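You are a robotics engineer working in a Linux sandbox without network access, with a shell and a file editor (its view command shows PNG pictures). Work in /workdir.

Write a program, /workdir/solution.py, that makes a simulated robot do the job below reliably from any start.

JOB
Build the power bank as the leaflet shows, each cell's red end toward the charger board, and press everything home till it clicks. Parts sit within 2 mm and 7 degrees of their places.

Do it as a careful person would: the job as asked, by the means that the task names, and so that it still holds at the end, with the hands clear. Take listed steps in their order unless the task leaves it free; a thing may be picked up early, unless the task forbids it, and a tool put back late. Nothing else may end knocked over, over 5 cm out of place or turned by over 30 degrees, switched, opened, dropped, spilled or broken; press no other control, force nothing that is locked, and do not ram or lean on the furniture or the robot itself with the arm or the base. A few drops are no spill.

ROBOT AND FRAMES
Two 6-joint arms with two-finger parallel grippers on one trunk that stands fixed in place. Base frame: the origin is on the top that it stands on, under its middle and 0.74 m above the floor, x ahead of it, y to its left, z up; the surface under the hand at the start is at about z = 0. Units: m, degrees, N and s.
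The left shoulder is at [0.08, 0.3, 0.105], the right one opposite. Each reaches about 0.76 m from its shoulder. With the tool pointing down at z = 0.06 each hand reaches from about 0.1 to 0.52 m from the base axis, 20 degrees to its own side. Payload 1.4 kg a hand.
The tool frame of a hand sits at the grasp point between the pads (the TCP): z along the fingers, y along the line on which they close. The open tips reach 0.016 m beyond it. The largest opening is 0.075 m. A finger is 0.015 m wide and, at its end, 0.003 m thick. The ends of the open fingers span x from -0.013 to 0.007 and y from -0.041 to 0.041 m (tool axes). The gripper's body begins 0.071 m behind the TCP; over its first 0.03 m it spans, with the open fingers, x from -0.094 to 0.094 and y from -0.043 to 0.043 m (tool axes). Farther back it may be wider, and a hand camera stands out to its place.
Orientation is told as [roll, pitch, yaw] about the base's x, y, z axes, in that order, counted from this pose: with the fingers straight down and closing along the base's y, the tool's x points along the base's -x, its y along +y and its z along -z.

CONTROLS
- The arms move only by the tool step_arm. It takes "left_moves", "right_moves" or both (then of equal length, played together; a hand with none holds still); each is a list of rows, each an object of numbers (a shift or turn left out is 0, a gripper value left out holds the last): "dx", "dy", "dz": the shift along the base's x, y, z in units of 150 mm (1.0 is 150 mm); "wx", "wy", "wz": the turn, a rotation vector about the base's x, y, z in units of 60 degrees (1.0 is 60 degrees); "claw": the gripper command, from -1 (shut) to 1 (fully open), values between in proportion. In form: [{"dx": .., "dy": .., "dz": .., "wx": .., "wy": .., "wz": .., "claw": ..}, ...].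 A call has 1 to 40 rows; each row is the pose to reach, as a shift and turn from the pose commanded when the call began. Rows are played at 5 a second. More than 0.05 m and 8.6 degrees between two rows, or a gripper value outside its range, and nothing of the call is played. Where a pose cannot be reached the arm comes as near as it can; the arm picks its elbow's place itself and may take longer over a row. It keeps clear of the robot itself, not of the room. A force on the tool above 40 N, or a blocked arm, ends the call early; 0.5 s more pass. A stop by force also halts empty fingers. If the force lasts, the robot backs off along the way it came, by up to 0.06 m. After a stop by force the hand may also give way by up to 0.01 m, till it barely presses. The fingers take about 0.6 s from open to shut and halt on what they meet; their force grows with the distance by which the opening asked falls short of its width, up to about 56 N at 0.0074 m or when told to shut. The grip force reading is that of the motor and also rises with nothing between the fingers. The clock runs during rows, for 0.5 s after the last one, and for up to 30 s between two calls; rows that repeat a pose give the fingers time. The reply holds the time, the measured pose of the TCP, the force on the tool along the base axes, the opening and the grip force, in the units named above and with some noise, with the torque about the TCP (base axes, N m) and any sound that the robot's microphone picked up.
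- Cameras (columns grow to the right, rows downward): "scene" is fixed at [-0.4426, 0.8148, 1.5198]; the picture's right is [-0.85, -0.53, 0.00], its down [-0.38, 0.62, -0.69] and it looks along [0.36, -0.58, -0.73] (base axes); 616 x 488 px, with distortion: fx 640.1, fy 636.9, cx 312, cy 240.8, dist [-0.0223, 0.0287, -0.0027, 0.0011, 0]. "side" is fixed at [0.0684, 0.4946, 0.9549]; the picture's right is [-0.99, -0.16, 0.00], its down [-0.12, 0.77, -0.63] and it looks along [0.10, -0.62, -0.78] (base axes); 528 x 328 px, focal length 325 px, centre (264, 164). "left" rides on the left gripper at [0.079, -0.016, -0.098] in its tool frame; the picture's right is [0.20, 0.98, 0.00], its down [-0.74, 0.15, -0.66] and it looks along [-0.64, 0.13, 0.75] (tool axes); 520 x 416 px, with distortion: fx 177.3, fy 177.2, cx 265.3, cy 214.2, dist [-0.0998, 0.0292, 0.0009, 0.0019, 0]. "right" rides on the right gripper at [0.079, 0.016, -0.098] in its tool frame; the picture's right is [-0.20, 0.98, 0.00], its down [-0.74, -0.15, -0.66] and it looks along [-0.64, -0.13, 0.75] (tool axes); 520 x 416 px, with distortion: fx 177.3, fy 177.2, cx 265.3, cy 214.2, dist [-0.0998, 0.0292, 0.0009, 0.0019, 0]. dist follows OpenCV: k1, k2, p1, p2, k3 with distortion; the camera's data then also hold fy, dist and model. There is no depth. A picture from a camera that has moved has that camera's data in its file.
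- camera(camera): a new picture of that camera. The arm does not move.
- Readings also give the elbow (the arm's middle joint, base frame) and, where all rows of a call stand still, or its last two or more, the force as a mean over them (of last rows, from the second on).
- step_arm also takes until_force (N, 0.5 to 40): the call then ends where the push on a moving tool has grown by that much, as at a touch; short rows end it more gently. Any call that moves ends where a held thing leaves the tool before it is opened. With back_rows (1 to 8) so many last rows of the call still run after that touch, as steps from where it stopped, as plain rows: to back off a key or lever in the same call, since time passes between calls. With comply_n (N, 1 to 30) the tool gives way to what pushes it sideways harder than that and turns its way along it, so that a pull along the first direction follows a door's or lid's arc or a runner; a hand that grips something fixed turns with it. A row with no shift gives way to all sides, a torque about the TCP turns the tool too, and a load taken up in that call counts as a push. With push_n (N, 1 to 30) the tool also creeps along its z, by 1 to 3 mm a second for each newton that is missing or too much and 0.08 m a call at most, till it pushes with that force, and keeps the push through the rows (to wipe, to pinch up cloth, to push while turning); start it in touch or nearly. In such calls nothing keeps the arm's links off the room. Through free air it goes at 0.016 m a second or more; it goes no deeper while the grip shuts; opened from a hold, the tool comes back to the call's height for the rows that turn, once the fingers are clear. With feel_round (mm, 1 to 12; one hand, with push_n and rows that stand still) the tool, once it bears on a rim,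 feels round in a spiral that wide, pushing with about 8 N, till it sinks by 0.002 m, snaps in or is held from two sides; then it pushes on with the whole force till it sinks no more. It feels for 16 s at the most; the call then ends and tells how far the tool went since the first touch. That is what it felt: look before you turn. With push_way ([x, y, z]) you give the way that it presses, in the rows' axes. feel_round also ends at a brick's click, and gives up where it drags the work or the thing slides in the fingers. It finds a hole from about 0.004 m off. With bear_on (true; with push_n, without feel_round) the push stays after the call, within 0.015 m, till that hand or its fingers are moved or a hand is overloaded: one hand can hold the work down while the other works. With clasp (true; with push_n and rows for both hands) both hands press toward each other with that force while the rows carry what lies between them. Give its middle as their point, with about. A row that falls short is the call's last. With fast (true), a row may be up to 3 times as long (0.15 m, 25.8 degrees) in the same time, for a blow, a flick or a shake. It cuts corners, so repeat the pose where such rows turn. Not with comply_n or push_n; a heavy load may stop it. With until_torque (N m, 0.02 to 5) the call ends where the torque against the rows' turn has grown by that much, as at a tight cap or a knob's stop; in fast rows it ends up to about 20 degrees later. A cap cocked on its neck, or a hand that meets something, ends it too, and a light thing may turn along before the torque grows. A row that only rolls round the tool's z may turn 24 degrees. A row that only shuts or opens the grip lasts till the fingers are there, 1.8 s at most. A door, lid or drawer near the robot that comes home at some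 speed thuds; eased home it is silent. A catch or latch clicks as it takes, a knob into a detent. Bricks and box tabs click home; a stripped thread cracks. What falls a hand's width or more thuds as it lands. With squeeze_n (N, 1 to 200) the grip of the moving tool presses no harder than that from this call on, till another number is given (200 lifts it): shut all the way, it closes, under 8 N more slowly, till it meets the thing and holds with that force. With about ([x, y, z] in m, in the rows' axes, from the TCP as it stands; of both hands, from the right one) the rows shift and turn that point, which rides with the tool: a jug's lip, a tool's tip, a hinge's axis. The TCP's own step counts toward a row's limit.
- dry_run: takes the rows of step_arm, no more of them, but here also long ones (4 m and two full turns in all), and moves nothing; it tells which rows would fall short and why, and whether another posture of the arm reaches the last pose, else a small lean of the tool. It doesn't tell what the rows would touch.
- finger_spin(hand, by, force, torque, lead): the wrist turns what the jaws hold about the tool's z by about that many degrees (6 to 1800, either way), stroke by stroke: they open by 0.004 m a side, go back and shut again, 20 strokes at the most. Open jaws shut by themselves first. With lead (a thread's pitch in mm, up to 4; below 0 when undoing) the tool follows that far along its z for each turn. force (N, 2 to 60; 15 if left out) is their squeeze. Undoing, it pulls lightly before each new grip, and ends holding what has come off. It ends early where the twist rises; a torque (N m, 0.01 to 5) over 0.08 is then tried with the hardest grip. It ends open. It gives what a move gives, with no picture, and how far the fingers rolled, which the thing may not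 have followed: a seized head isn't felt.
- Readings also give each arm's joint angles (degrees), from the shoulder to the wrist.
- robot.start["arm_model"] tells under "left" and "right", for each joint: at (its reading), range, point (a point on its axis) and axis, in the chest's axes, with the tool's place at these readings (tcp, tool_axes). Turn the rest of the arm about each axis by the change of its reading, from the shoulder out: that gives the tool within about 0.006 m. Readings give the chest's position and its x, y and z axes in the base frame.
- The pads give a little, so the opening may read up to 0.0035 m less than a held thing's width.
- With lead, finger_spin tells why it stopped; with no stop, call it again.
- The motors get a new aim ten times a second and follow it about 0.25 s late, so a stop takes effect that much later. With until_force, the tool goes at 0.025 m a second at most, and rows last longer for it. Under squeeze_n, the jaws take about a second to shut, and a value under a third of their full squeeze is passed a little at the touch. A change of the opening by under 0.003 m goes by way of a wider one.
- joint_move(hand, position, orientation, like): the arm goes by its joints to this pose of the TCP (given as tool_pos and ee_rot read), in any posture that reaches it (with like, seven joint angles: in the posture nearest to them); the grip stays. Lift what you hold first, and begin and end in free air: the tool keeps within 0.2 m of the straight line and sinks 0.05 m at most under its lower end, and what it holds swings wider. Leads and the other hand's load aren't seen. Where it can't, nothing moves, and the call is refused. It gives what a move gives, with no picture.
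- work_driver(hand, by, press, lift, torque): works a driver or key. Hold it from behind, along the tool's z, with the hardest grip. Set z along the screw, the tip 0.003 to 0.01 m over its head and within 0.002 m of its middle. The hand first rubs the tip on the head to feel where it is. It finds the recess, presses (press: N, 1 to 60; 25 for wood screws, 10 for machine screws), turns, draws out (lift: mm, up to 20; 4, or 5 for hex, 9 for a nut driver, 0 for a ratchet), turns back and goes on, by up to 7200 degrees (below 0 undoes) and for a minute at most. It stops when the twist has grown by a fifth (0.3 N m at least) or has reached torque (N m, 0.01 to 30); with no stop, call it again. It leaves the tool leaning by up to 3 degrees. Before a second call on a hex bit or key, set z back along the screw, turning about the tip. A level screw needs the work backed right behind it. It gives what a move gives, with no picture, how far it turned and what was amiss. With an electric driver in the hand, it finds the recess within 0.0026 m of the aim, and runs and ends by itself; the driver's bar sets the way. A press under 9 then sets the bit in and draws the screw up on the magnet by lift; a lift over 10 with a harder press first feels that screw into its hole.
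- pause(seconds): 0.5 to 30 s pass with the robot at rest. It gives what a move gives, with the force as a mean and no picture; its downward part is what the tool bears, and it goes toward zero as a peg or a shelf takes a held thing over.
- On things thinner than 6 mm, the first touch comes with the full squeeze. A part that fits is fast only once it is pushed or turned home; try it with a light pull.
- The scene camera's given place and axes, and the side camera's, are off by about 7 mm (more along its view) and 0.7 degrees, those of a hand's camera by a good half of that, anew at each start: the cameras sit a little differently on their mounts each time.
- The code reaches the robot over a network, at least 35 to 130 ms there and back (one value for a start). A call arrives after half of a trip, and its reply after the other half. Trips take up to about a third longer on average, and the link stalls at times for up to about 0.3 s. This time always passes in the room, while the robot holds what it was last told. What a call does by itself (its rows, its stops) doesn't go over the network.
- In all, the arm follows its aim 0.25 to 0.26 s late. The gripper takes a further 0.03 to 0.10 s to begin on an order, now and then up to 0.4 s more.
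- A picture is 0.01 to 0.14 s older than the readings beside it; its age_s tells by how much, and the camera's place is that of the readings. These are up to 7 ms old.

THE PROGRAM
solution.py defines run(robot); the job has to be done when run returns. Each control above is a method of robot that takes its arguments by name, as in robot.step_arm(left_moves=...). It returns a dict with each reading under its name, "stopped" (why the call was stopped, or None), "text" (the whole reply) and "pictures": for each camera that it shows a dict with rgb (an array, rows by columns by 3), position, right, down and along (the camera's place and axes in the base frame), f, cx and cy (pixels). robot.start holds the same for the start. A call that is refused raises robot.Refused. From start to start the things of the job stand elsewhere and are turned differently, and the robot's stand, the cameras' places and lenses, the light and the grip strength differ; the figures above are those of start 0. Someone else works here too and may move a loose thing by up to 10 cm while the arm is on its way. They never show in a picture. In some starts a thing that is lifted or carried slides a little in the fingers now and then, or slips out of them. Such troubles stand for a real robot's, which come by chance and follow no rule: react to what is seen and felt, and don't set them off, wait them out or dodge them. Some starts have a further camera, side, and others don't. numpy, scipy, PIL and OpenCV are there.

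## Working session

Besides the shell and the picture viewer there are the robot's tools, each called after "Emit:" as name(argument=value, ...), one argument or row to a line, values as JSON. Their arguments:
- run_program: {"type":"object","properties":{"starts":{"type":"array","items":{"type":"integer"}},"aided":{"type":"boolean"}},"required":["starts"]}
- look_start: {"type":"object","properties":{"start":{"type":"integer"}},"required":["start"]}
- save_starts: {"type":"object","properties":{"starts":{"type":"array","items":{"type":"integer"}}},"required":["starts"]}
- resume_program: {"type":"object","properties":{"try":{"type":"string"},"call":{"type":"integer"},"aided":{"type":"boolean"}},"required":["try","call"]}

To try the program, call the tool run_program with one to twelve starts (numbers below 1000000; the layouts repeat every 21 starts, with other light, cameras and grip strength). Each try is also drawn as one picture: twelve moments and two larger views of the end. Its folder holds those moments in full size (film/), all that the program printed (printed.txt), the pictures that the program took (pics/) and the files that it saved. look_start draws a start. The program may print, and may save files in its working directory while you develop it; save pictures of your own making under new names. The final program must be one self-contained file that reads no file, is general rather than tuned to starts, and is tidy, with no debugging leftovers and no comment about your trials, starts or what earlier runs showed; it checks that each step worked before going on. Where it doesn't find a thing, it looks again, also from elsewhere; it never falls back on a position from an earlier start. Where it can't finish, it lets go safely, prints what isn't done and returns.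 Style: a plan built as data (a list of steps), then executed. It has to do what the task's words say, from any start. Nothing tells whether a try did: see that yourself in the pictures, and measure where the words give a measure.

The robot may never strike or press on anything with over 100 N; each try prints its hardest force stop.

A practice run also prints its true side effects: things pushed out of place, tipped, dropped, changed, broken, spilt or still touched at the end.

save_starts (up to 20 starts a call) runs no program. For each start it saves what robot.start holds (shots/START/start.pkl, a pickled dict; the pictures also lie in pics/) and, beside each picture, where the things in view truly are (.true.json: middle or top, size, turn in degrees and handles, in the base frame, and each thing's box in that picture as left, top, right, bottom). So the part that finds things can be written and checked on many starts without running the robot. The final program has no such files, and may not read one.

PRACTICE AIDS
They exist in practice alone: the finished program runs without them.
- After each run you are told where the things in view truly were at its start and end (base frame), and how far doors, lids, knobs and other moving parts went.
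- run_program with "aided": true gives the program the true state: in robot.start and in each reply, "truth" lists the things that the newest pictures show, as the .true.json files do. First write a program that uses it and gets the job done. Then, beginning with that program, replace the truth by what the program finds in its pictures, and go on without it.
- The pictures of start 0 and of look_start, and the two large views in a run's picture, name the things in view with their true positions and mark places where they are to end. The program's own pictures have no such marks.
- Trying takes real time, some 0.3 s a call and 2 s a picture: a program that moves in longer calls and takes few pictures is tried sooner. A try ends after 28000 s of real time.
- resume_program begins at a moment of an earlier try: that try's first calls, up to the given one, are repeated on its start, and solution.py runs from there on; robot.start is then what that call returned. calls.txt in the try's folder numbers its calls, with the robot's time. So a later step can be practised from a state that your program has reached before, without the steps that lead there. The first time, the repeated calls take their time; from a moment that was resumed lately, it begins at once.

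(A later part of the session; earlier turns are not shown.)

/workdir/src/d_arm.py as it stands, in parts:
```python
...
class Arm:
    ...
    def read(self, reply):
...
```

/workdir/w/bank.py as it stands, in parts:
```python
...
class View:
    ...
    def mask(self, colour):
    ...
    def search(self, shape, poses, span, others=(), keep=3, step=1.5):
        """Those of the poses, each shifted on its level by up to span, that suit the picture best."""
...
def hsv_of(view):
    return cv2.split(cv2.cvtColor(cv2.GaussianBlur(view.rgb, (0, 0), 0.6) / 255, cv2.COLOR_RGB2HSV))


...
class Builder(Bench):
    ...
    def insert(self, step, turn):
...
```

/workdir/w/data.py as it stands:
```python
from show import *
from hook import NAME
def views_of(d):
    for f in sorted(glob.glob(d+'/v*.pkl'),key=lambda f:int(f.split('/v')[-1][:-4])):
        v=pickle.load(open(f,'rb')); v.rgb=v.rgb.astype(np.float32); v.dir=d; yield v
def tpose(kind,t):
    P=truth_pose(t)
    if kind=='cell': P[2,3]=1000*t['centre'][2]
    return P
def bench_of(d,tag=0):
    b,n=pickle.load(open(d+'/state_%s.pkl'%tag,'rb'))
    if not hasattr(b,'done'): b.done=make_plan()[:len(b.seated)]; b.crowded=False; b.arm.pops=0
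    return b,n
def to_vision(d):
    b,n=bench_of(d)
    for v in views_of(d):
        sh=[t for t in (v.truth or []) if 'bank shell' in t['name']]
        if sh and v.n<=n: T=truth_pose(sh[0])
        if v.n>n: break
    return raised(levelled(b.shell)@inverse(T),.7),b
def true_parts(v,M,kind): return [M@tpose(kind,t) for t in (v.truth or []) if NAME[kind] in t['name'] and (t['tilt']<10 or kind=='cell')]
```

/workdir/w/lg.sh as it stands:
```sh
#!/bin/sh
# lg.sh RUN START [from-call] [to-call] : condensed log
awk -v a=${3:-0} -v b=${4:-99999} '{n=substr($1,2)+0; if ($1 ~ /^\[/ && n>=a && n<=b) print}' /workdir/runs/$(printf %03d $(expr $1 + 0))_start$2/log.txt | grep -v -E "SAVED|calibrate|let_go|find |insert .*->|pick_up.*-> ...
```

```bash
cd /workdir/w; for k in 'charger board' 'display' '[a-z]* strap' 'lid'; do echo "== $k"; python t77.py "$k" 046 047 | sed -E "s/\('[^)]*\)//; s/'//g" | awk '{printf "%s | ", $0; if (NR%2==0) print ""}'; echo; done
```

```text
== charger board
046_101 [103 t0.9  [0.4/0.5] [8]  True  | 046_104 [124 t0.3  [0.8/-1.0] [8]  True  | 
046_84 [128 t0.3  [1.6/0.9, 0.4/1.4] [8]  True  | 046_85 [114 t0.7  [0.6/-0.2, 0.1/-1.1] [8]  True  | 
046_87 [102 t1.0  [0.3/-0.4] [4]  True  | 046_90 [114 t0.3  [0.3/-0.9, 0.9/-0.2] [8]  True  | 
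046_91 [100 t0.4  [0.6/0.4] [8]  True  | 046_92 [129 t0.2  [0.4/-0.2] [4]  True  | 
046_94 [100 t1.3  [0.8/-0.0] [8]  True  | 046_95 [101 t0.6  [0.9/0.2] [8]  True  | 
046_97 [95 t0.6  [0.8/-0.3] [8]  True  | 046_99 [104 t0.7  [0.8/0.9] [8]  True  | 
047_109 [111 t1.1  [1.5/0.5, 2.3/-1.0, 1.5/1.3, 1.5/1.3] [8]  True  | 047_110 [103 t0.9  [0.6/-0.0, 0.6/0.0] [8]  True  | 
047_112 [102 t0.3  [0.8/0.9, 0.8/0.0] [8]  True  | 047_114 [135 t0.6  [1.6/1.3, 1.8/-1.5, 1.3/1.3, 1.3/1.3] [8]  True  | 
047_115 [101 t0.9  [0.5/-0.1, 0.5/0.0] [8]  True  | 047_117 [105 t0.8  [0.5/-1.0, 0.5/0.0] [4]  True  | 
047_119 [99 t0.5  [0.8/0.5, 1.4/-0.5, 1.5/0.5, 1.5/0.5] [8]  True  | 047_120 [106 t1.0  [1.0/0.4, 0.4/-0.6, 0.4/0.0] [8]  True  | 
047_121 [131 t0.7  [1.7/0.9, 1.2/0.2, 0.5/0.1, 0.5/0.1] [8]  True  | 047_123 [106 t0.7  [0.4/-0.2, 1.0/-0.1, 1.2/0.3, 0.3/-0.4, 0.3/-0.4] [4]  True  | 
047_124 [102 t0.8  [1.3/1.0, 1.2/0.9, 1.9/-0.8, 0.4/0.1, 0.4/0.1] [8]  True  | 
== display
046_101 [192 t0.7  [1.1/0.1, 1.0/0.3, SND, 1.1/0.7] []  True  | 046_104 [260 t13.7  [0.2/-1.4, 0.6/-0.6] [3]  True  | 
046_84 [247 t0.6  [0.5/0.7, 0.5/0.5, 1.0/0.6] []  True  | 046_85 [215 t1.2  [0.9/-0.2, 0.8/0.3, SND, 1.2/0.8] []  True  | 
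046_87 [212 t0.9  [0.6/0.3, 1.0/0.9, SND, 1.2/1.6] []  True  | 046_90 [204 t0.8  [0.8/0.8, 0.5/0.6, 0.5/0.5] [5]  True  | 
046_91 [374 t1.7  [0.7/-0.0, 1.1/-0.1, 0.5/0.0] []  True  | 046_92 [222 t0.7  [1.6/0.1, 1.1/0.4, 1.4/0.6] []  True  | 
046_95 [200 t23.3  [1.6/0.6, 1.2/0.5, 0.7/0.5] []  True  | 046_97 [186 t0.7  [0.5/0.6, 0.3/-0.2, 0.4/1.9] [18]  True  | 
046_99 [192 t0.7  [0.5/1.0, 0.7/0.2, 0.4/1.6] [5]  True  | 047_109 [205 t0.1  [0.9/-0.2, 0.8/-0.7, 0.5/1.8, 0.5/0.0] [13]  True  | 
047_112 [250 t1.2  [0.1/-0.1, 0.6/-0.3, 0.6/0.0] []  True  | 047_114 [266 t0.8  [1.2/1.1, 2.0/2.8, 1.5/-1.8, 1.6/-0.7, 1.6/-0.7] []  True  | 
047_115 [196 t29.1  [0.4/1.1, 0.4/0.2, 0.4/0.0] [3]  True  | 047_117 [202 t0.7  [0.8/-1.1, 1.8/-1.0, 0.8/1.8, 0.4/-0.1, 0.4/-0.1] []  True  | 
047_119 [210 t0.3  [0.9/0.6, 0.5/0.7, SND, 0.5/1.3, 0.5/0.0] []  True  | 047_120 [220 t1.5  [1.6/1.7, 0.7/0.0, 0.7/1.4, 0.7/0.0] [5]  True  | 
047_121 [235 t13.5  [0.7/-0.1, 1.2/0.4, 0.8/-0.0, 0.7/0.4, 0.7/0.4] []  True  | 047_123 [188 t1.0  [0.7/0.0, 0.4/0.5, 0.4/0.5, 0.4/0.0] [5]  True  | 
047_124 [190 t0.6  [0.2/-1.1, 0.3/-0.4, SND, 0.7/0.9, 0.7/0.0] []  True  | 
== [a-z]* strap
046_101 [700 t12.6  [0.2/0.2] [4]  True  | 046_101 [746 t0.3  [0.6/-0.2] [8]  True  | 
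046_104 [843 t0.6  [1.7/0.3] [24]  True  | 046_104 [887 t0.8  [0.2/-0.2] [4]  True  | 
046_84 [766 t0.9  [0.8/0.1] []  True  | 046_84 [804 t0.7  [0.6/0.0] [8]  True  | 
046_85 [744 t0.7  [1.2/0.0] [4]  True  | 046_85 [786 t0.3  [0.5/0.6] [8]  True  | 
046_87 [712 t0.7  [1.3/-0.3] [4]  True  | 046_87 [754 t11.8  [0.5/0.5] [8]  True  | 
046_90 [712 t0.4  [0.6/1.0] [8]  True  | 046_90 [752 t0.6  [0.2/0.1] [20]  True  | 
046_91 [964 t1.3  [0.6/0.7] []  True  | 046_91 [1004 t0.4  [1.0/1.4] [8]  True  | 
046_92 [762 t1.7  [1.0/-0.2] [20]  True  | 046_92 [828 t0.1  [1.6/0.5] [4]  True  | 
046_95 [804 t1.1  [0.6/1.1, 0.7/0.7] []  True  | 046_95 [855 t0.6  [1.1/0.1] [8]  True  | 
046_97 [739 t0.7  [0.5/-0.1] [4]  True  | 046_97 [782 t0.9  [0.2/0.4] [8]  True  | 
046_99 [652 t24.1  [0.8/0.5] [8]  True  | 046_99 [692 t0.7  [1.6/1.5] [24]  True  | 
047_109 [725 t0.6  [1.3/0.3, 0.6/0.0, 0.6/0.0] []  True  | 047_109 [773 t0.4  [0.9/-0.1, 0.5/-0.3, 0.5/-0.3] [8]  True  | 
047_112 [834 t0.5  [0.3/0.6, 0.3/0.0] [4]  True  | 047_112 [871 t0.5  [1.2/-0.0, 0.2/0.2, 0.2/0.0] [4]  True  | 
047_114 [950 t1.5  [0.6/1.0, 0.6/0.0] [8]  True  | 047_114 [1001 t0.6  [0.3/0.3, 0.3/0.0] [8]  True  | 
047_115 [665 t0.6  [0.2/-0.4, 0.4/0.6, 0.4/0.0] []  True  | 047_115 [701 t1.5  [1.0/-0.1, 1.1/0.5, 0.1/-0.7, 0.1/-0.7] [4]  True  | 
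047_117 [715 t0.9  [0.7/0.1, 0.7/0.0] []  True  | 047_117 [759 t0.2  [0.9/-0.4, 1.2/0.4, 0.7/0.4, 0.7/0.4] []  True  | 
047_119 [711 t0.8  [1.4/0.0, 0.5/0.8, 0.5/0.0] [4]  True  | 047_119 [750 t0.3  [0.4/0.2, 0.4/0.0] [8]  True  | 
047_120 [1057 t0.7  [0.7/0.4, 0.7/0.0] [4]  True  | 047_120 [1102 t23.8  [2.6/2.3, 0.7/0.3, 0.7/0.3] [20]  True  | 
047_121 [734 t0.3  [1.0/0.9, 0.6/-1.2, 0.6/-0.1, 0.6/-0.1] [8]  True  | 047_121 [779 t0.6  [0.6/-0.1, 0.6/0.0] [8]  True  | 
047_123 [729 t7.0  [0.7/1.3, 0.7/0.0] [4]  True  | 047_123 [766 t1.1  [0.9/1.0, 0.5/-0.1, 0.5/-0.1] [8]  True  | 
047_124 [674 t0.7  [1.2/0.1, 0.6/-0.2, 0.6/-0.2] [8]  True  | 047_124 [720 t1.0  [0.1/-0.1, 0.1/0.0] [8]  True  | 

== lid
046_101 [819 t0.0  [0.8/-0.6] [24]  True  | 046_104 [931 t0.7  [0.3/2.0] [24]  True  | 
046_84 [851 t0.0  [1.1/0.1] [24]  True  | 046_85 [832 t0.2  [1.3/0.6] [24]  True  | 
046_87 [808 t0.1  [0.5/-1.3] [24]  True  | 046_90 [805 t0.4  [0.3/0.4] []  True  | 
046_91 [1048 t0.2  [1.3/1.3] [24]  True  | 046_92 [880 t0.4  [1.2/1.8, SND] []  True  | 
046_95 [898 t0.1  [1.4/1.0] [24]  True  | 046_97 [822 t0.3  [0.4/0.1] []  True  | 
046_99 [852 t0.3  [0.5/0.8] [24]  False  | 047_109 [814 t0.1  [1.3/0.1, 0.5/-0.7, 0.7/-0.7, 0.7/-0.7] [28]  True  | 
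047_112 [912 t0.2  [0.5/-0.1, 0.5/0.0] [24]  True  | 047_114 [1045 t0.4  [0.7/0.3, 0.7/0.0] [24]  True  | 
047_115 [751 t0.3  [0.3/-0.1, 0.3/0.0] [28]  True  | 047_117 [813 t0.3  [0.5/-0.8, 0.5/0.0] [28]  True  | 
047_119 [792 t0.5  [0.2/-0.6, 0.2/0.0] [24]  True  | 047_120 [1166 t0.5  [0.5/1.0, 0.5/0.0] [28]  True  | 
047_121 [832 t0.4  [0.6/0.3, 0.6/0.0] [24]  True  | 047_123 [809 t0.6  [0.7/0.2, 0.7/0.0] [28]  True  | 
047_124 [769 t0.5  [0.1/0.5, 0.1/0.0] [28]  True  | 
```

```bash
cd /workdir/w; python t70.py strap 047 | tail -30; python t70.py lid 047 | tail -14; Z=0 W=200 X='sight_held|fused' sh lg.sh 47 115 140 185
```

```text
47_109 t10.0 w14 E (48.4,0.1,24.3) y-0 t0 T (48.0,-0.2,25.0) y0 t10 | 0,0,6 z -0.1..-1.6 F5 ['snap']
47_112 t10.0 w14 E (-21.5,-0.2,23.8) y180 t0 T (-21.1,1.3,25.0) y-180 t10 | 0,0,6 z 0.3..0.3 F0 ['snap']
47_112 t0.0 w14 E (48.6,-0.3,22.5) y-180 t0 T (49.0,0.7,22.0) y-180 t1 | 0,0,6 z -0.1..-0.1 F3 ['snap']
47_114 t0.0 w14 E (-21.3,-1.1,24.1) y180 t0 T (-21.0,0.5,25.0) y179 t1 | 0,0,6 z 0.7..-0.5 F5 ['snap']
47_114 t0.0 w14 E (48.7,-0.6,25.4) y-180 t0 T (48.1,-0.4,25.0) y-180 t1 | 0,0,6 z 0.5..-0.8 F5 ['snap']
47_115 t0.0 w14 E (49.3,0.0,21.7) y0 t0 T (49.4,-0.8,22.0) y0 t1 | 0,0,6 z -0.0..-0.0 F1 ['snap']
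47_119 t0.0 w14 E (-21.1,0.5,22.4) y0 t0 T (-22.0,0.5,22.0) y0 t6 | 0,0,6 z 0.1..0.1 F1 ['snap']
47_119 t10.0 w14 E (49.7,-0.1,23.3) y-0 t0 T (48.1,-0.4,23.0) y0 t9 | 0,0,6 z -0.4..-1.2 F5 ['snap']
47_120 t10.0 w14 E (-20.7,0.8,23.4) y-0 t0 T (-22.0,0.4,24.0) y0 t10 | 0,0,6 z -0.4..-0.4 F3 ['snap']
47_120 t25.9 w14 E (48.6,0.6,25.5) y-0 t0 T (47.0,0.2,26.0) y0 t9 | 0,0,6 z 0.1..-1.5 F21 []
47_120   | 0,22,6 z 0.1..-1.9 F16 ['snap']
47_121 t10.0 w14 E (-20.8,-0.9,24.0) y180 t0 T (-19.7,0.8,24.0) y179 t10 | 0,0,6 z 0.1..-0.9 F4 ['snap']
47_121 t10.0 w14 E (49.1,-0.8,23.8) y-180 t0 T (49.6,0.3,23.0) y-180 t10 | 0,0,6 z 0.5..-0.7 F6 ['snap']
47_123 t15.6 w14 E (-21.5,0.3,24.6) y0 t0 T (-22.8,-0.3,22.0) y2 t14 | 0,0,6 z -0.5..-0.5 F1 ['snap']
47_123 t10.0 w14 E (48.5,0.3,23.6) y0 t0 T (46.8,-0.1,24.0) y0 t11 | 0,0,6 z 0.2..-1.0 F4 ['snap']
47_124 t0.0 w14 E (-20.7,-0.1,23.2) y-0 t0 T (-21.0,0.5,24.0) y-1 t1 | 0,0,6 z 0.8..-0.2 F7 ['snap']
47_124 t0.0 w14 E (49.2,0.2,23.9) y-0 t0 T (48.2,0.6,24.0) y0 t1 | 0,0,6 z 0.3..-0.7 F5 ['snap']
47_109 t0.0 w68 E (-1.0,-0.9,27.7) y0 t0 T (0.0,-1.0,27.0) y0 t0 | 45,0,5.40 z -0.5..-3.0 F23 ['snap']
47_112 t0.0 w68 E (-0.5,-0.8,28.6) y0 t0 T (0.0,0.0,27.0) y0 t1 | 45,0,5.40 z 0.7..-1.2 F22 ['snap']
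47_114 t0.0 w68 E (-0.2,0.7,29.4) y0 t0 T (-0.9,1.1,27.0) y0 t1 | 45,0,5.40 z 0.5..-1.8 F20 ['snap']
47_115 t0.0 w68 E (0.2,-0.2,27.5) y0 t0 T (0.1,-1.0,26.0) y-1 t0 | 45,0,5.40 z 0.1..-3.8 F21 ['snap']
47_117 t0.0 w68 E (1.2,-1.0,26.4) y-0 t0 T (0.0,0.0,26.0) y-1 t0 | 45,0,5.40 z 0.1..-4.2 F22 ['snap']
47_119 t0.0 w68 E (-0.4,-0.7,29.2) y-0 t0 T (-1.1,-0.9,28.0) y-1 t1 | 45,0,5.40 z 0.0..-1.9 F20 ['snap']
47_120 t0.0 w68 E (-0.9,0.7,29.4) y0 t0 T (-1.0,0.0,29.0) y0 t1 | 45,0,5.40 z -0.1..-2.6 F22 ['snap']
47_121 t0.0 w68 E (0.7,0.4,28.1) y-0 t0 T (1.3,1.8,28.0) y0 t0 | 45,0,5.40 z -0.0..-1.9 F20 ['snap']
47_123 t0.0 w68 E (-0.3,1.0,27.7) y-0 t0 T (0.0,0.0,27.0) y0 t0 | 45,0,5.40 z 0.2..-2.9 F23 ['snap']
47_124 t0.0 w68 E (-1.2,-0.8,27.9) y-0 t0 T (-2.1,-0.9,27.0) y1 t1 | 45,0,5.40 z 0.2..-3.5 F24 ['snap']
144 grip 11 10.6
146 seems_placed button cap -> True 
149 push 3 err [ 0.87 -0.16 0.91] F [1. 0.4 2.7]
150 push 5 err [ 0.87 -0.28 0.72] F [0.5 0. 3. ]
151 push 6.50 err [ 0.97 -0.28 0.62] F [0.1 0.2 5. ]
152 push 8 err [ 1.07 -0.19 0.32] F [ 0.1 -0.7 6.9]
153 push 9 err [ 1.07 -0.58 0.22] F [ 0.4 -0.2 8.4]
154 push 10 err [ 1.07 -0.38 0.12] F [0.5 0. 9.3]
155 push 11 err [ 1.07 -0.58 0.02] F [0.1 0.9 9.3]
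156 !! None ['heard: snap, pop']
156 push 12 err [ 0.84 -0.1 -1.17] F [0.4 0.5 6.8]
158 press button cap (0 0 15) -> True 
161 glide P(298.5,-251.9,18.2 h172.3 t0.1) err [ 0.12 0.37 0.59] F [-1.7 -0.1 -1.1]
162 push 4 err [ 1.26 0.13 0.2] F [0. 0.7 2.7]
163 push 8 err [ 1.79 -0.25 -0.39] F [0.7 1.4 6.1]
164 push 12 err [ 1.79 -0.47 -0.69] F [-0.4 0.3 9.2]
165 !! None ['heard: snap']
165 push 16 err [ 1.9 -0.1 -1.28] F [-1.1 0.3 13. ]
167 press charger board (-4.50 21 7.30) -> True 
167 mend 
168 STATE button cap
168 choose_shell display 
174 locate Fit(P(128.3,-279.2,0.7 h-155.9 t0.1) s1.00 v1.00) EST (-28.3,-144.1,7.9) y-58 t0 TRUE (-28.2,-144.3,8.0) y-58 t0 foot0
175 ?? dry 19 right hand would fall short: row 17, 18, 19 (row 17: the arm would meet the robot's body; short by 0.013 m and 0.0 degrees; no clear posture reaches the last pose from here)
178 choose display Pick(P(0.9,2.1,9.3 h-68.0 t25.9) y90 w14 o32 ())) 
182 close_in Fit(P(128.4,-278.6,0.7 h-155.9 t0.1) s1.00 v1.00)
183 make_up P(128.4,-280.9,10.0 h136.1 t25.8) 1.60 err [-0. 0.4 0.58] F [ 0.2 0.1 -0.4]
184 grip 0 15 13.9
```

```bash
cd /workdir/w; Z=0 W=190 X='fused|make_up|seems' sh lg.sh 47 120 308 330; echo; Z=3 W=190 X='fused|make_up|seems|resting_place|grip ' sh lg.sh 47 120 395 690
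```

```text
308 choose yellow strip Pick(P(-0.0,-0.0,14.5 h90.0 t0.0) y90 w3 o15 ())) 
317 settle P(380.5,-22.9,29.6 h-86.7 t0.0) err [-1.2 -0.78 0.7] F [-2.8 -3.3 -1.3]
318 close_in Fit(P(380.4,-23.2,5.6 h-176.2 t0.1) s0.76 v1.00)
319 glide P(380.4,-23.2,20.1 h-86.2 t0.1) err [-0.55 2.42 1.85] F [ 0.6 -0.2 0.8]
320 glide P(380.4,-23.2,20.1 h-86.2 t0.1) err [-1.6 -1.2 -2.98] F [-1.8 -0.6 -0.4]
321 glide P(380.4,-23.2,20.1 h-86.2 t0.1) err [ 1.6 -0.25 2.69] F [-3.5 -2.7 -0.3]
322 grip 4.30 15 4.4
323 grip 0 15 0.0
324 grip 15.00 15.1
324 MISHAP the grip on the yellow strip failed
325 grip 18.10 18.3
327 recover 
327 choose_shell yellow strip 

397 push 7 err [-0.19 1.48 -1.38] F [-1.1 -1.3 4.9]
399 press yellow strip (0 -20 17) -> True 
400 STATE yellow strip
400 choose_shell black strip 
406 locate Fit(P(425.3,-21.9,5.8 h-176.7 t0.0) s0.88 v1.00) EST (-176.7,143.7,12.9) y-87 t0 TRUE (-175.5,145.1,14.0) y92 t0 foot5
409 choose black strip Pick(P(-0.0,-0.1,14.5 h90.0 t12.0) y90 w3 o15 ())) 
413 close_in Fit(P(425.3,-21.9,5.8 h-176.7 t0.0) s0.00 v0.00)
415 glide P(425.2,-21.8,20.3 h-86.7 t12.0) err [ 2.33 1.87 3.6] F [-0.1 1.1 0. ]
424 sight_held v424 True s0.95 v0.46) held P(2.3,0.0,12.8 h-90.0 t12.1) EST (68.2,-0.2,48.0) y23 t1 TRUE (68.0,-1.2,48.0) y23 t0 foot39
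425 glide P(284.7,-271.3,40.8 h-157.4 t12.0) None err [-1.59 -0.12 -2.41] F [-2. -0.3 -1.8]
427 sight_held v427 True s0.89 v0.46) held P(2.2,0.0,12.8 h-90.0 t12.2) EST (70.0,-0.9,34.8) y22 t0 TRUE (72.0,-1.3,34.0) y21 t0 foot26
429 sight_held v429 True s0.97 v0.46) held P(2.2,0.0,12.8 h-90.0 t12.2) EST (69.8,0.3,36.5) y22 t0 TRUE (69.0,-0.2,36.0) y22 t0 foot27
432 sight_held v432 True s0.89 v0.46) held P(2.1,0.0,12.8 h-90.0 t12.2) EST (70.0,-0.3,36.1) y22 t0 TRUE (72.0,-0.3,35.0) y22 t0 foot27
434 sight_held v434 True s0.95 v0.46) held P(2.1,0.0,12.8 h-90.0 t12.2) EST (69.5,0.1,37.1) y22 t0 TRUE (70.0,-0.2,36.0) y22 t0 foot28
437 sight_held v437 True s0.89 v0.46) held P(2.1,0.0,12.8 h-90.0 t12.2) EST (70.1,-0.2,35.7) y22 t0 TRUE (71.0,-0.2,35.0) y22 t0 foot26
443 sight_held v443 True s1.00 v0.33) held P(2.2,0.0,12.9 h-90.0 t12.1) EST (85.0,0.4,22.4) y-0 t0 TRUE (81.0,0.6,21.0) y0 t1 foot12
451 push 4 err [-1.88 0.96 -3.33] F [-0.4 -0.3 1.6]
452 push 7 err [-3.59 1.86 -6.37] F [0.3 0.3 1.4]
454 glide P(305.0,-287.4,36.0 h-88.7 t0.4) err [ 0.44 1.4 -2.31] F [ 1.2 -0.3 0.9]
454 press black strip (-5 20 17) -> False 
457 find_shell 
472 locate Fit(P(284.2,-288.5,16.0 h-83.9 t89.9) s0.86 v0.97) EST (70.6,-0.3,15.3) y-64 t90 TRUE (70.0,-0.2,15.0) y27 t90 foot13
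472 examine black strip -> False 
472 choose_shell black strip 
487 locate Fit(P(284.8,-286.9,15.7 h-55.8 t89.9) s0.99 v0.86) EST (67.8,0.6,16.0) y-83 t90 TRUE (70.0,-0.2,15.0) y27 t90 foot13
488 choose black strip Pick(P(2.0,-0.2,8.5 h84.0 t90.0) y0 w17 o25 (90, 84))) 
495 close_in Fit(P(285.0,-288.4,14.9 h-98.9 t90.0) s1.00 v0.86)
502 sight_held v502 True s0.98 v0.56) held P(-0.5,-8.5,-1.7 h180.0 t90.0) EST (293.2,-121.1,42.4) y55 t90 TRUE (294.0,-117.0,42.0) y50 t90 foot39
506 put_down black strip 
506 choose_shell black strip 
518 locate Fit(P(164.3,-514.8,2.2 h-61.7 t90.0) s1.00 v1.00) EST (294.4,-122.3,2.5) y-95 t90 TRUE (296.0,-118.0,2.0) y0 t90 foot0
519 choose black strip Pick(P(-4.8,0.0,10.2 h-0.0 t48.0) y0 w62 o74 (0, 48))) 
523 MISHAP the black strip has moved
525 recover 
525 choose_shell black strip 
534 locate None 
546 locate Fit(P(154.8,-407.4,2.1 h-73.7 t89.9) s1.00 v1.00) EST (203.9,-130.8,2.6) y-49 t90 TRUE (206.0,-128.0,2.0) y0 t90 foot0
547 choose black strip Pick(P(-0.6,0.0,14.0 h0.0 t90.0) y0 w62 o74 (0, 270))) 
551 close_in Fit(P(154.6,-407.0,2.1 h-74.3 t89.8) s0.88 v1.00)
558 sight_held v558 True s1.00 v0.84) held P(12.6,0.0,0.4 h0.0 t89.8) EST (325.1,-188.4,44.1) y-171 t90 TRUE (327.0,-184.0,43.0) y26 t91 foot40
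562 put_down black strip 
562 choose_shell black strip 
577 locate Fit(P(106.2,-544.2,2.3 h133.0 t89.9) s0.86 v1.00) EST (329.3,-189.0,2.7) y-126 t90 TRUE (332.0,-185.0,2.0) y-105 t90 foot0
578 choose black strip Pick(P(-4.8,0.0,10.2 h-0.0 t48.0) y0 w62 o74 (0, 48))) 
582 close_in Fit(P(106.5,-545.1,2.6 h-149.8 t89.9) s0.76 v1.00)
590 sight_held v590 True s1.00 v0.84) held P(-5.2,0.0,10.6 h180.0 t48.2) EST (330.9,-268.4,53.3) y-105 t4 TRUE (335.0,-264.0,53.0) y-104 t177 foot44
594 put_down black strip 
594 choose_shell black strip 
606 locate Fit(P(15.3,-544.9,0.7 h164.3 t0.0) s1.00 v1.00) EST (331.4,-271.6,9.8) y-106 t0 no shell
608 choose black strip Pick(P(-0.8,0.0,12.2 h180.0 t24.0) y0 w62 o74 (0, 24))) 
612 close_in Fit(P(15.3,-544.9,0.7 h164.3 t0.0) s0.00 v0.00)
619 sight_held v619 True s1.00 v0.79) held P(-7.2,0.0,11.3 h180.0 t23.9) EST (329.9,-270.5,51.0) y-106 t0 TRUE (334.0,-268.0,50.0) y-106 t180 foot41
623 put_down black strip 
623 choose_shell black strip 
635 locate Fit(P(15.7,-543.9,0.7 h164.8 t0.0) s1.00 v1.00) EST (330.4,-271.2,9.8) y-106 t0 no shell
637 choose black strip Pick(P(-0.8,0.0,12.2 h180.0 t24.0) y0 w62 o74 (0, 24))) 
641 close_in Fit(P(15.7,-543.9,0.7 h164.8 t0.0) s0.00 v0.00)
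648 sight_held v648 True s1.00 v0.79) held P(-6.6,0.0,11.6 h180.0 t24.0) EST (329.7,-271.7,51.5) y-106 t0 TRUE (333.0,-269.0,50.0) y-105 t180 foot42
652 put_down black strip 
652 choose_shell black strip 
664 locate Fit(P(14.2,-544.3,0.7 h165.0 t0.0) s0.84 v1.00) EST (330.7,-272.8,9.8) y-106 t0 no shell
667 choose black strip Pick(P(0.0,0.2,14.5 h-90.0 t24.0) y90 w3 o15 ())) 
672 close_in Fit(P(14.2,-544.3,0.7 h165.0 t0.0) s0.00 v0.00)
681 sight_held v681 True s0.95 v0.51) held P(6.7,-0.0,13.8 h-90.0 t23.9) EST (71.8,1.5,50.2) y21 t0 TRUE (72.0,3.0,50.0) y22 t180 foot41
684 sight_held v684 True s0.86 v0.51) held P(6.7,-0.0,13.9 h-90.0 t23.8) EST (70.4,-1.2,35.8) y22 t0 TRUE (69.0,0.0,35.0) y23 t179 foot27
687 sight_held v687 True s0.86 v0.51) held P(6.6,-0.0,14.0 h-90.0 t23.8) EST (70.5,0.9,37.1) y22 t0 TRUE (70.0,2.0,36.0) y22 t180 foot28
690 sight_held v690 True s0.86 v0.51) held P(6.6,-0.0,14.0 h-90.0 t23.8) EST (70.5,0.8,37.3) y22 t0 TRUE (70.0,2.0,37.0) y22 t180 foot28
```

```bash
cd /workdir/w; cat > t78.py <<'E'
import re,glob,sys,numpy as np
np.set_printoptions(precision=2,suppress=True,linewidth=200)
rows=[]
for f in sorted(glob.glob('/workdir/runs/04[6-9]_start*/log.txt')+glob.glob('/workdir/runs/05*_start*/log.txt')):
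    if len(sys.argv)>1 and f.split('/')[-2][:3] not in sys.argv[1:]: continue
    L=[l for l in open(f).read().split('\n') if re.search(r'(glide|make_up|settle) P.*err',l)]
    def E(l): return np.array([float(x) for x in re.search(r'err \[(.*?)\]',l)[1].split()][:3])
    dep=lambda l:len(re.match(r'\[.*?\]( *)',l)[1])
    for i,l in enumerate(L):
        if 'make_up' in l:
            j=i-1; inner=[]
            while 'glide' in L[j] and dep(L[j])>dep(l) and 'pace' not in L[j]: inner.insert(0,E(L[j])); j-=1
            P=[float(x) for x in re.search(r'P\((.*?) h',l)[1].split(',')]
            within=float(re.search(r'\) ([\d.]+) ',l)[1]); e0=E(L[j])
            if within<1: e0[2]=0
            rows.append((f.split('/')[-2],within,np.hypot(P[0]-60,P[1]+300),e0,inner))
for w in (1.6,0.8):
    R=[r for r in rows if r[1]==w]; n=np.linalg.norm
    print('within',w,'n',len(R),'1st',sum(len(r[4])>0 for r in R),'2nd',sum(len(r[4])>1 for r in R))
    A=[r for r in R if r[4]]
    print(' before',np.percentile([n(r[3]) for r in A],[50,90]),'after1',np.percentile([n(r[4][0]) for r in A],[50,90]),'final',np.percentile([n(r[4][-1]) for r in A],[50,90,100]))
    g=np.array([-(r[4][0]-r[3])@r[3]/n(r[3])-n(r[3]) for r in A]); print(' overshoot1',np.percentile(g,[10,50,90]))
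    B=[r for r in R if len(r[4])>1]
    g=np.array([-(r[4][1]-r[4][0])@r[4][0]/n(r[4][0])-n(r[4][0]) for r in B]); print(' overshoot2',np.percentile(g,[10,50,90]))
    for r in B[:14]: print('   ',r[0],round(r[2]),r[3],*r[4])
E
python t78.py
```

```text
within 1.6 n 362 1st 130 2nd 51
 before [2.14 3.42] after1 [1.44 3.03] final [1.24 2.36 5.5 ]
 overshoot1 [-1.05  0.5   2.44]
 overshoot2 [-0.32  1.07  2.86]
    046_start101 366 [1.13 0.7  1.14] [-1.53 -0.78 -0.9 ] [-0.2   0.06 -0.33]
    046_start101 499 [ 0.14 -0.02  1.99] [ 0.09  0.   -1.68] [-0.56  0.19  1.09]
    046_start101 431 [-0.44  0.85  2.41] [ 0.62 -1.57 -0.33] [-0.04  1.11  0.65]
    046_start104 294 [1.58 1.31 0.59] [-1.07  0.14 -1.73] [-0.39 -0.14  0.16]
    046_start104 412 [-0.17  0.35  1.66] [-0.1   0.06  1.77] [ 0.35 -0.53 -0.26]
    046_start104 403 [-0.54  0.32  2.45] [1.61 0.21 0.68] [-1.08 -0.37 -0.61]
    046_start104 204 [-0.28  1.86  0.28] [ 0.63 -1.59 -0.13] [ 0.39 -0.23  0.55]
    046_start84 508 [-0.56 -1.15 -2.22] [ 0.12 -0.09 -3.01] [-0.34 -1.2   1.91]
    046_start84 403 [0.94 0.49 1.6 ] [-1.66 -0.54  1.43] [0.51 1.35 0.12]
    046_start84 221 [ 1.46 -0.83  1.61] [-1.6   1.21 -2.48] [ 0.94 -0.36  0.53]
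    046_start84 321 [ 0.76 -0.31  1.76] [ 0.55 -1.42  0.88] [-0.66  0.97 -0.93]
    046_start85 359 [-1.25  0.42  1.1 ] [1.22 1.06 0.65] [-1.87 -1.1  -1.21]
    046_start85 345 [ 1.76 -0.21  0.98] [-0.75 -0.49 -1.56] [-0.57 -1.1  -0.86]
    046_start85 378 [-1.33 -0.29  1.19] [3.27 3.28 0.71] [-3.34 -2.09 -3.84]
within 0.8 n 51 1st 17 2nd 11
 before [1.17 1.81] after1 [1.23 2.36] final [0.71 1.78 1.99]
 overshoot1 [-0.57  0.76  1.57]
 overshoot2 [-0.48  0.36  1.58]
    047_start109 231 [0.94 1.16 0.  ] [-2.16 -0.77 -1.03] [ 1.39 -0.51  1.33]
    047_start109 223 [1.28 0.42 0.  ] [-0.45 -0.25 -0.71] [-0.18  0.65 -0.71]
    047_start114 249 [ 1.16 -1.04  0.  ] [-0.25  1.79 -1.54] [-0.84 -0.93  1.31]
    047_start114 243 [-0.63 -1.91  0.  ] [-0.3   1.5  -1.79] [-0.26  1.6  -0.7 ]
    047_start117 245 [-0.7  0.6  0. ] [ 0.1  -1.18  0.44] [0.52 0.4  0.42]
    047_start119 229 [0.53 0.65 0.  ] [-1.38 -0.35 -0.5 ] [1.53 0.15 0.5 ]
    047_start121 153 [ 1.65 -0.31  0.  ] [-0.97 -0.73  0.17] [-0.49 -0.    0.09]
    047_start121 146 [ 0.49 -1.11  0.  ] [-0.64  0.55 -0.  ] [-0.13 -0.7   0.4 ]
    047_start121 180 [1.04 0.05 0.  ] [ 0.62 -0.14 -1.21] [ 0.57 -0.2  -0.11]
    047_start123 253 [-0.58 -0.78  0.  ] [1.04 0.61 0.31] [-0.3  -0.04 -0.39]
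    047_start124 218 [0.72 0.92 0.  ] [-1.49 -1.19 -0.75] [0.41 0.08 0.06]
```

```bash
cd /workdir/w; cat >> t78.py <<'E'
print()
for w in (1.6,0.8):
  for k in (0,1):
    A=[r for r in rows if r[1]==w and len(r[4])>k]
    e=np.array([([r[3]]+r[4])[k] for r in A]); a=np.array([r[4][k] for r in A])
    for nm,s in (('xy',slice(0,2)),('z',slice(2,3))):
        if w<1 and nm=='z': continue
        g=1+(a[:,s]*e[:,s]).sum()/(e[:,s]**2).sum()
        print(w,k,nm,'gain %.2f'%g,'rms before %.2f after %.2f best %.2f'%tuple(np.sqrt((x**2).sum(1).mean()) for x in (e[:,s],a[:,s],a[:,s]+(1-g)*e[:,s])), 'mean e',e[:,s].mean(0))
E
python t78.py | tail -7
```

```text
1.6 0 xy gain 0.38 rms before 1.29 after 1.38 best 1.12 mean e [0.53 0.17]
1.6 0 z gain 0.93 rms before 2.13 after 1.32 best 1.31 mean e [1.7]
1.6 1 xy gain 0.52 rms before 1.87 after 1.44 best 1.13 mean e [-0.5  -0.06]
1.6 1 z gain 0.55 rms before 1.85 after 1.31 best 1.01 mean e [-0.51]
0.8 0 xy gain 0.57 rms before 1.36 after 1.18 best 1.03 mean e [ 0.46 -0.06]
0.8 1 xy gain 0.79 rms before 1.42 after 1.00 best 0.95 mean e [-0.53 -0.01]
```

```bash
cd /workdir/w; for k in '[a-z]* strip' '[a-z]* cell of the first row' '[a-z]* cell of the second row'; do echo "== $k"; python t77.py "$k" 046 047 | python -c "
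import sys,re,numpy as np
Z=[];
for l in sys.stdin:
    z=[float(x.split('/')[1]) for x in re.findall(r'[\d.]+/-?[\d.]+',l)]
    Z.append(z)
    if max(z)>2.2: print(l.split()[0],l.split()[1],z,l.split(']')[-1].strip())
print(len(Z),np.percentile([max(z) for z in Z],[50,90,100]))
"; done
```

```text
== [a-z]* strip
046_101 [224 [0.8, 1.7, 1.5, 1.4, 4.5] MISHAP the red stri
65 [0.8  1.36 4.5 ]
== [a-z]* cell of the first row
65 [0.6 1.3 2.2]
== [a-z]* cell of the second row
046_85 [643 [2.5, 1.9, 2.0] True
63 [0.5 1.4 2.5]
```

```bash
cd /workdir/w; cat > t79.py <<'E'
from data import *
import os
R=[]
for d in sorted(glob.glob('/workdir/runs/04[67]_start*')+glob.glob('/workdir/runs/039_start*')):
    V=[]
    for v in views_of(d):
        V.append(v)
        if len(V)==4: break
    t=np.median(np.concatenate([hsv_of(v)[2][v.mask('table')] for v in V]))
    G=np.array([v.rgb[...,1] for v in V])/255
    R.append([t]+[np.percentile(G,p)/t for p in (60,70,75,80,85)])
R=np.array(R); print(R.mean(0),R.std(0),R.min(0),R.max(0),sep='\n')
E
python t79.py; cat ed.py; cat real.py | head -40
```

```text
[0.62 1.03 1.09 1.12 1.15 1.19]
[0.05 0.02 0.02 0.03 0.03 0.04]
[0.53 0.99 1.04 1.06 1.09 1.12]
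[0.74 1.07 1.17 1.2  1.23 1.28]
def sub(f,a,b):
    f='/workdir/src/'+f; s=open(f).read(); assert s.count(a)==1,(f,a,s.count(a)); open(f,'w').write(s.replace(a,b))
def between(f,a,b,new):
    f='/workdir/src/'+f; s=open(f).read(); i=s.index(a); j=s.index(b,i) if b else len(s); open(f,'w').write(s[:i]+new+s[j:])
"""Offline benches rebuilt from stored views."""
from data import *
import time
def real(d,cache={}):
    d='/workdir/runs/'+d; b,n=bench_of(d); V=[v for v in views_of(d) if v.n<=n]
    b.__dict__.pop('bare',None); b.votes=np.zeros((2,*TABLE.shape[:2])); b.room.told=b.arm.told; b.todo=make_plan(); b.loose=[]; b.fumbles=0
    for v in V: v.hand=b.arm.chain.pose(v.joints); v.mount=b.mount
    b.room.measure(V)
    for k,v in enumerate(V): b.notice(v,600*(k<4 or k>=len(V)-12))
    def can_reach(*poses,opening=None):
        for p in poses:
            j=b.arm.chain.solve(p)
            if j is None or b.room.own_gap(j)<BIAS[0]: return False
        return True
    b.can_reach=can_reach; b.find_shell=lambda:None; b.V=V
    return b
BIAS=[4]
def draw_map(b,extra=()):
    img=np.repeat(b.bare.T[::-1,:,None]*np.uint8(200),3,2); img=cv2.resize(img,None,fx=2.5,fy=2.5,interpolation=0)
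    px=lambda p:np.c_[(p[:,0]+62)/2,(97-p[:,1])/2].astype(np.int32)
    for p in b.loose+[Part('shell',b.shell)]: cv2.polylines(img,[cv2.convexHull(px(carry(p.pose,SHAPES[p.kind].corners)))],True,(0,0,255),1)
    for p in extra: cv2.polylines(img,[cv2.convexHull(px(carry(p.pose,SHAPES[p.kind].corners)))],True,(0,160,0),2)
    for q in px(carry(b.room.stand,[(0,y,0) for y in b.room.leaflets])): cv2.circle(img,tuple(q.tolist()),2,(255,0,0),-1)
    return img
if __name__=='__main__':
    ims=[]
    for d in sys.argv[1:]:
        b=real(d); t0=time.time(); out=[]; ex=[]
        if not b.is_handy(b.shell,2.6):
            c=b.choose_shell(None); P=b.resting_place(None,c[0],c[2].hold,c[2].grip) if c else None
            out.append('SHELL '+(str(offset(P,b.shell).round()[[0,1,5]])+str(c[2].reach[:3,3].round()) if c else 'STUCK')+'%.0fs'%(time.time()-t0))
            if c: ex=[Part('shell',P)]
        ims.append(draw_map(b,ex))
        if ex: b.shell=P
        for step in make_plan():
            mine=sorted([p for p in b.loose if p.kind==step.kind],key=lambda p:-p.worth)
            if not mine: out.append(step.kind+':-'); continue
            p=mine[0]; o=list(itertools.islice(((x[1],x[2],x[0]) for x in itertools.islice(b.options(p,step),100) if b.can_reach(p.pose@x[1].reach)),1)); V=b.vantages(p,[]); b.loose.remove(p)
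            tl=lambda pk:round(angle_between(pk.reach[:3,2],-UP)); nv='' if len(V)>5 else '/V%d'%len(V)
            if o and not o[0][1]: out.append('%s%s%s%s'%(step.kind[:2],'/t%d'%tl(o[0][0]) if tl(o[0][0]) else '','/c%.0f'%o[0][2] if o[0][2]>6 else '',nv))
```

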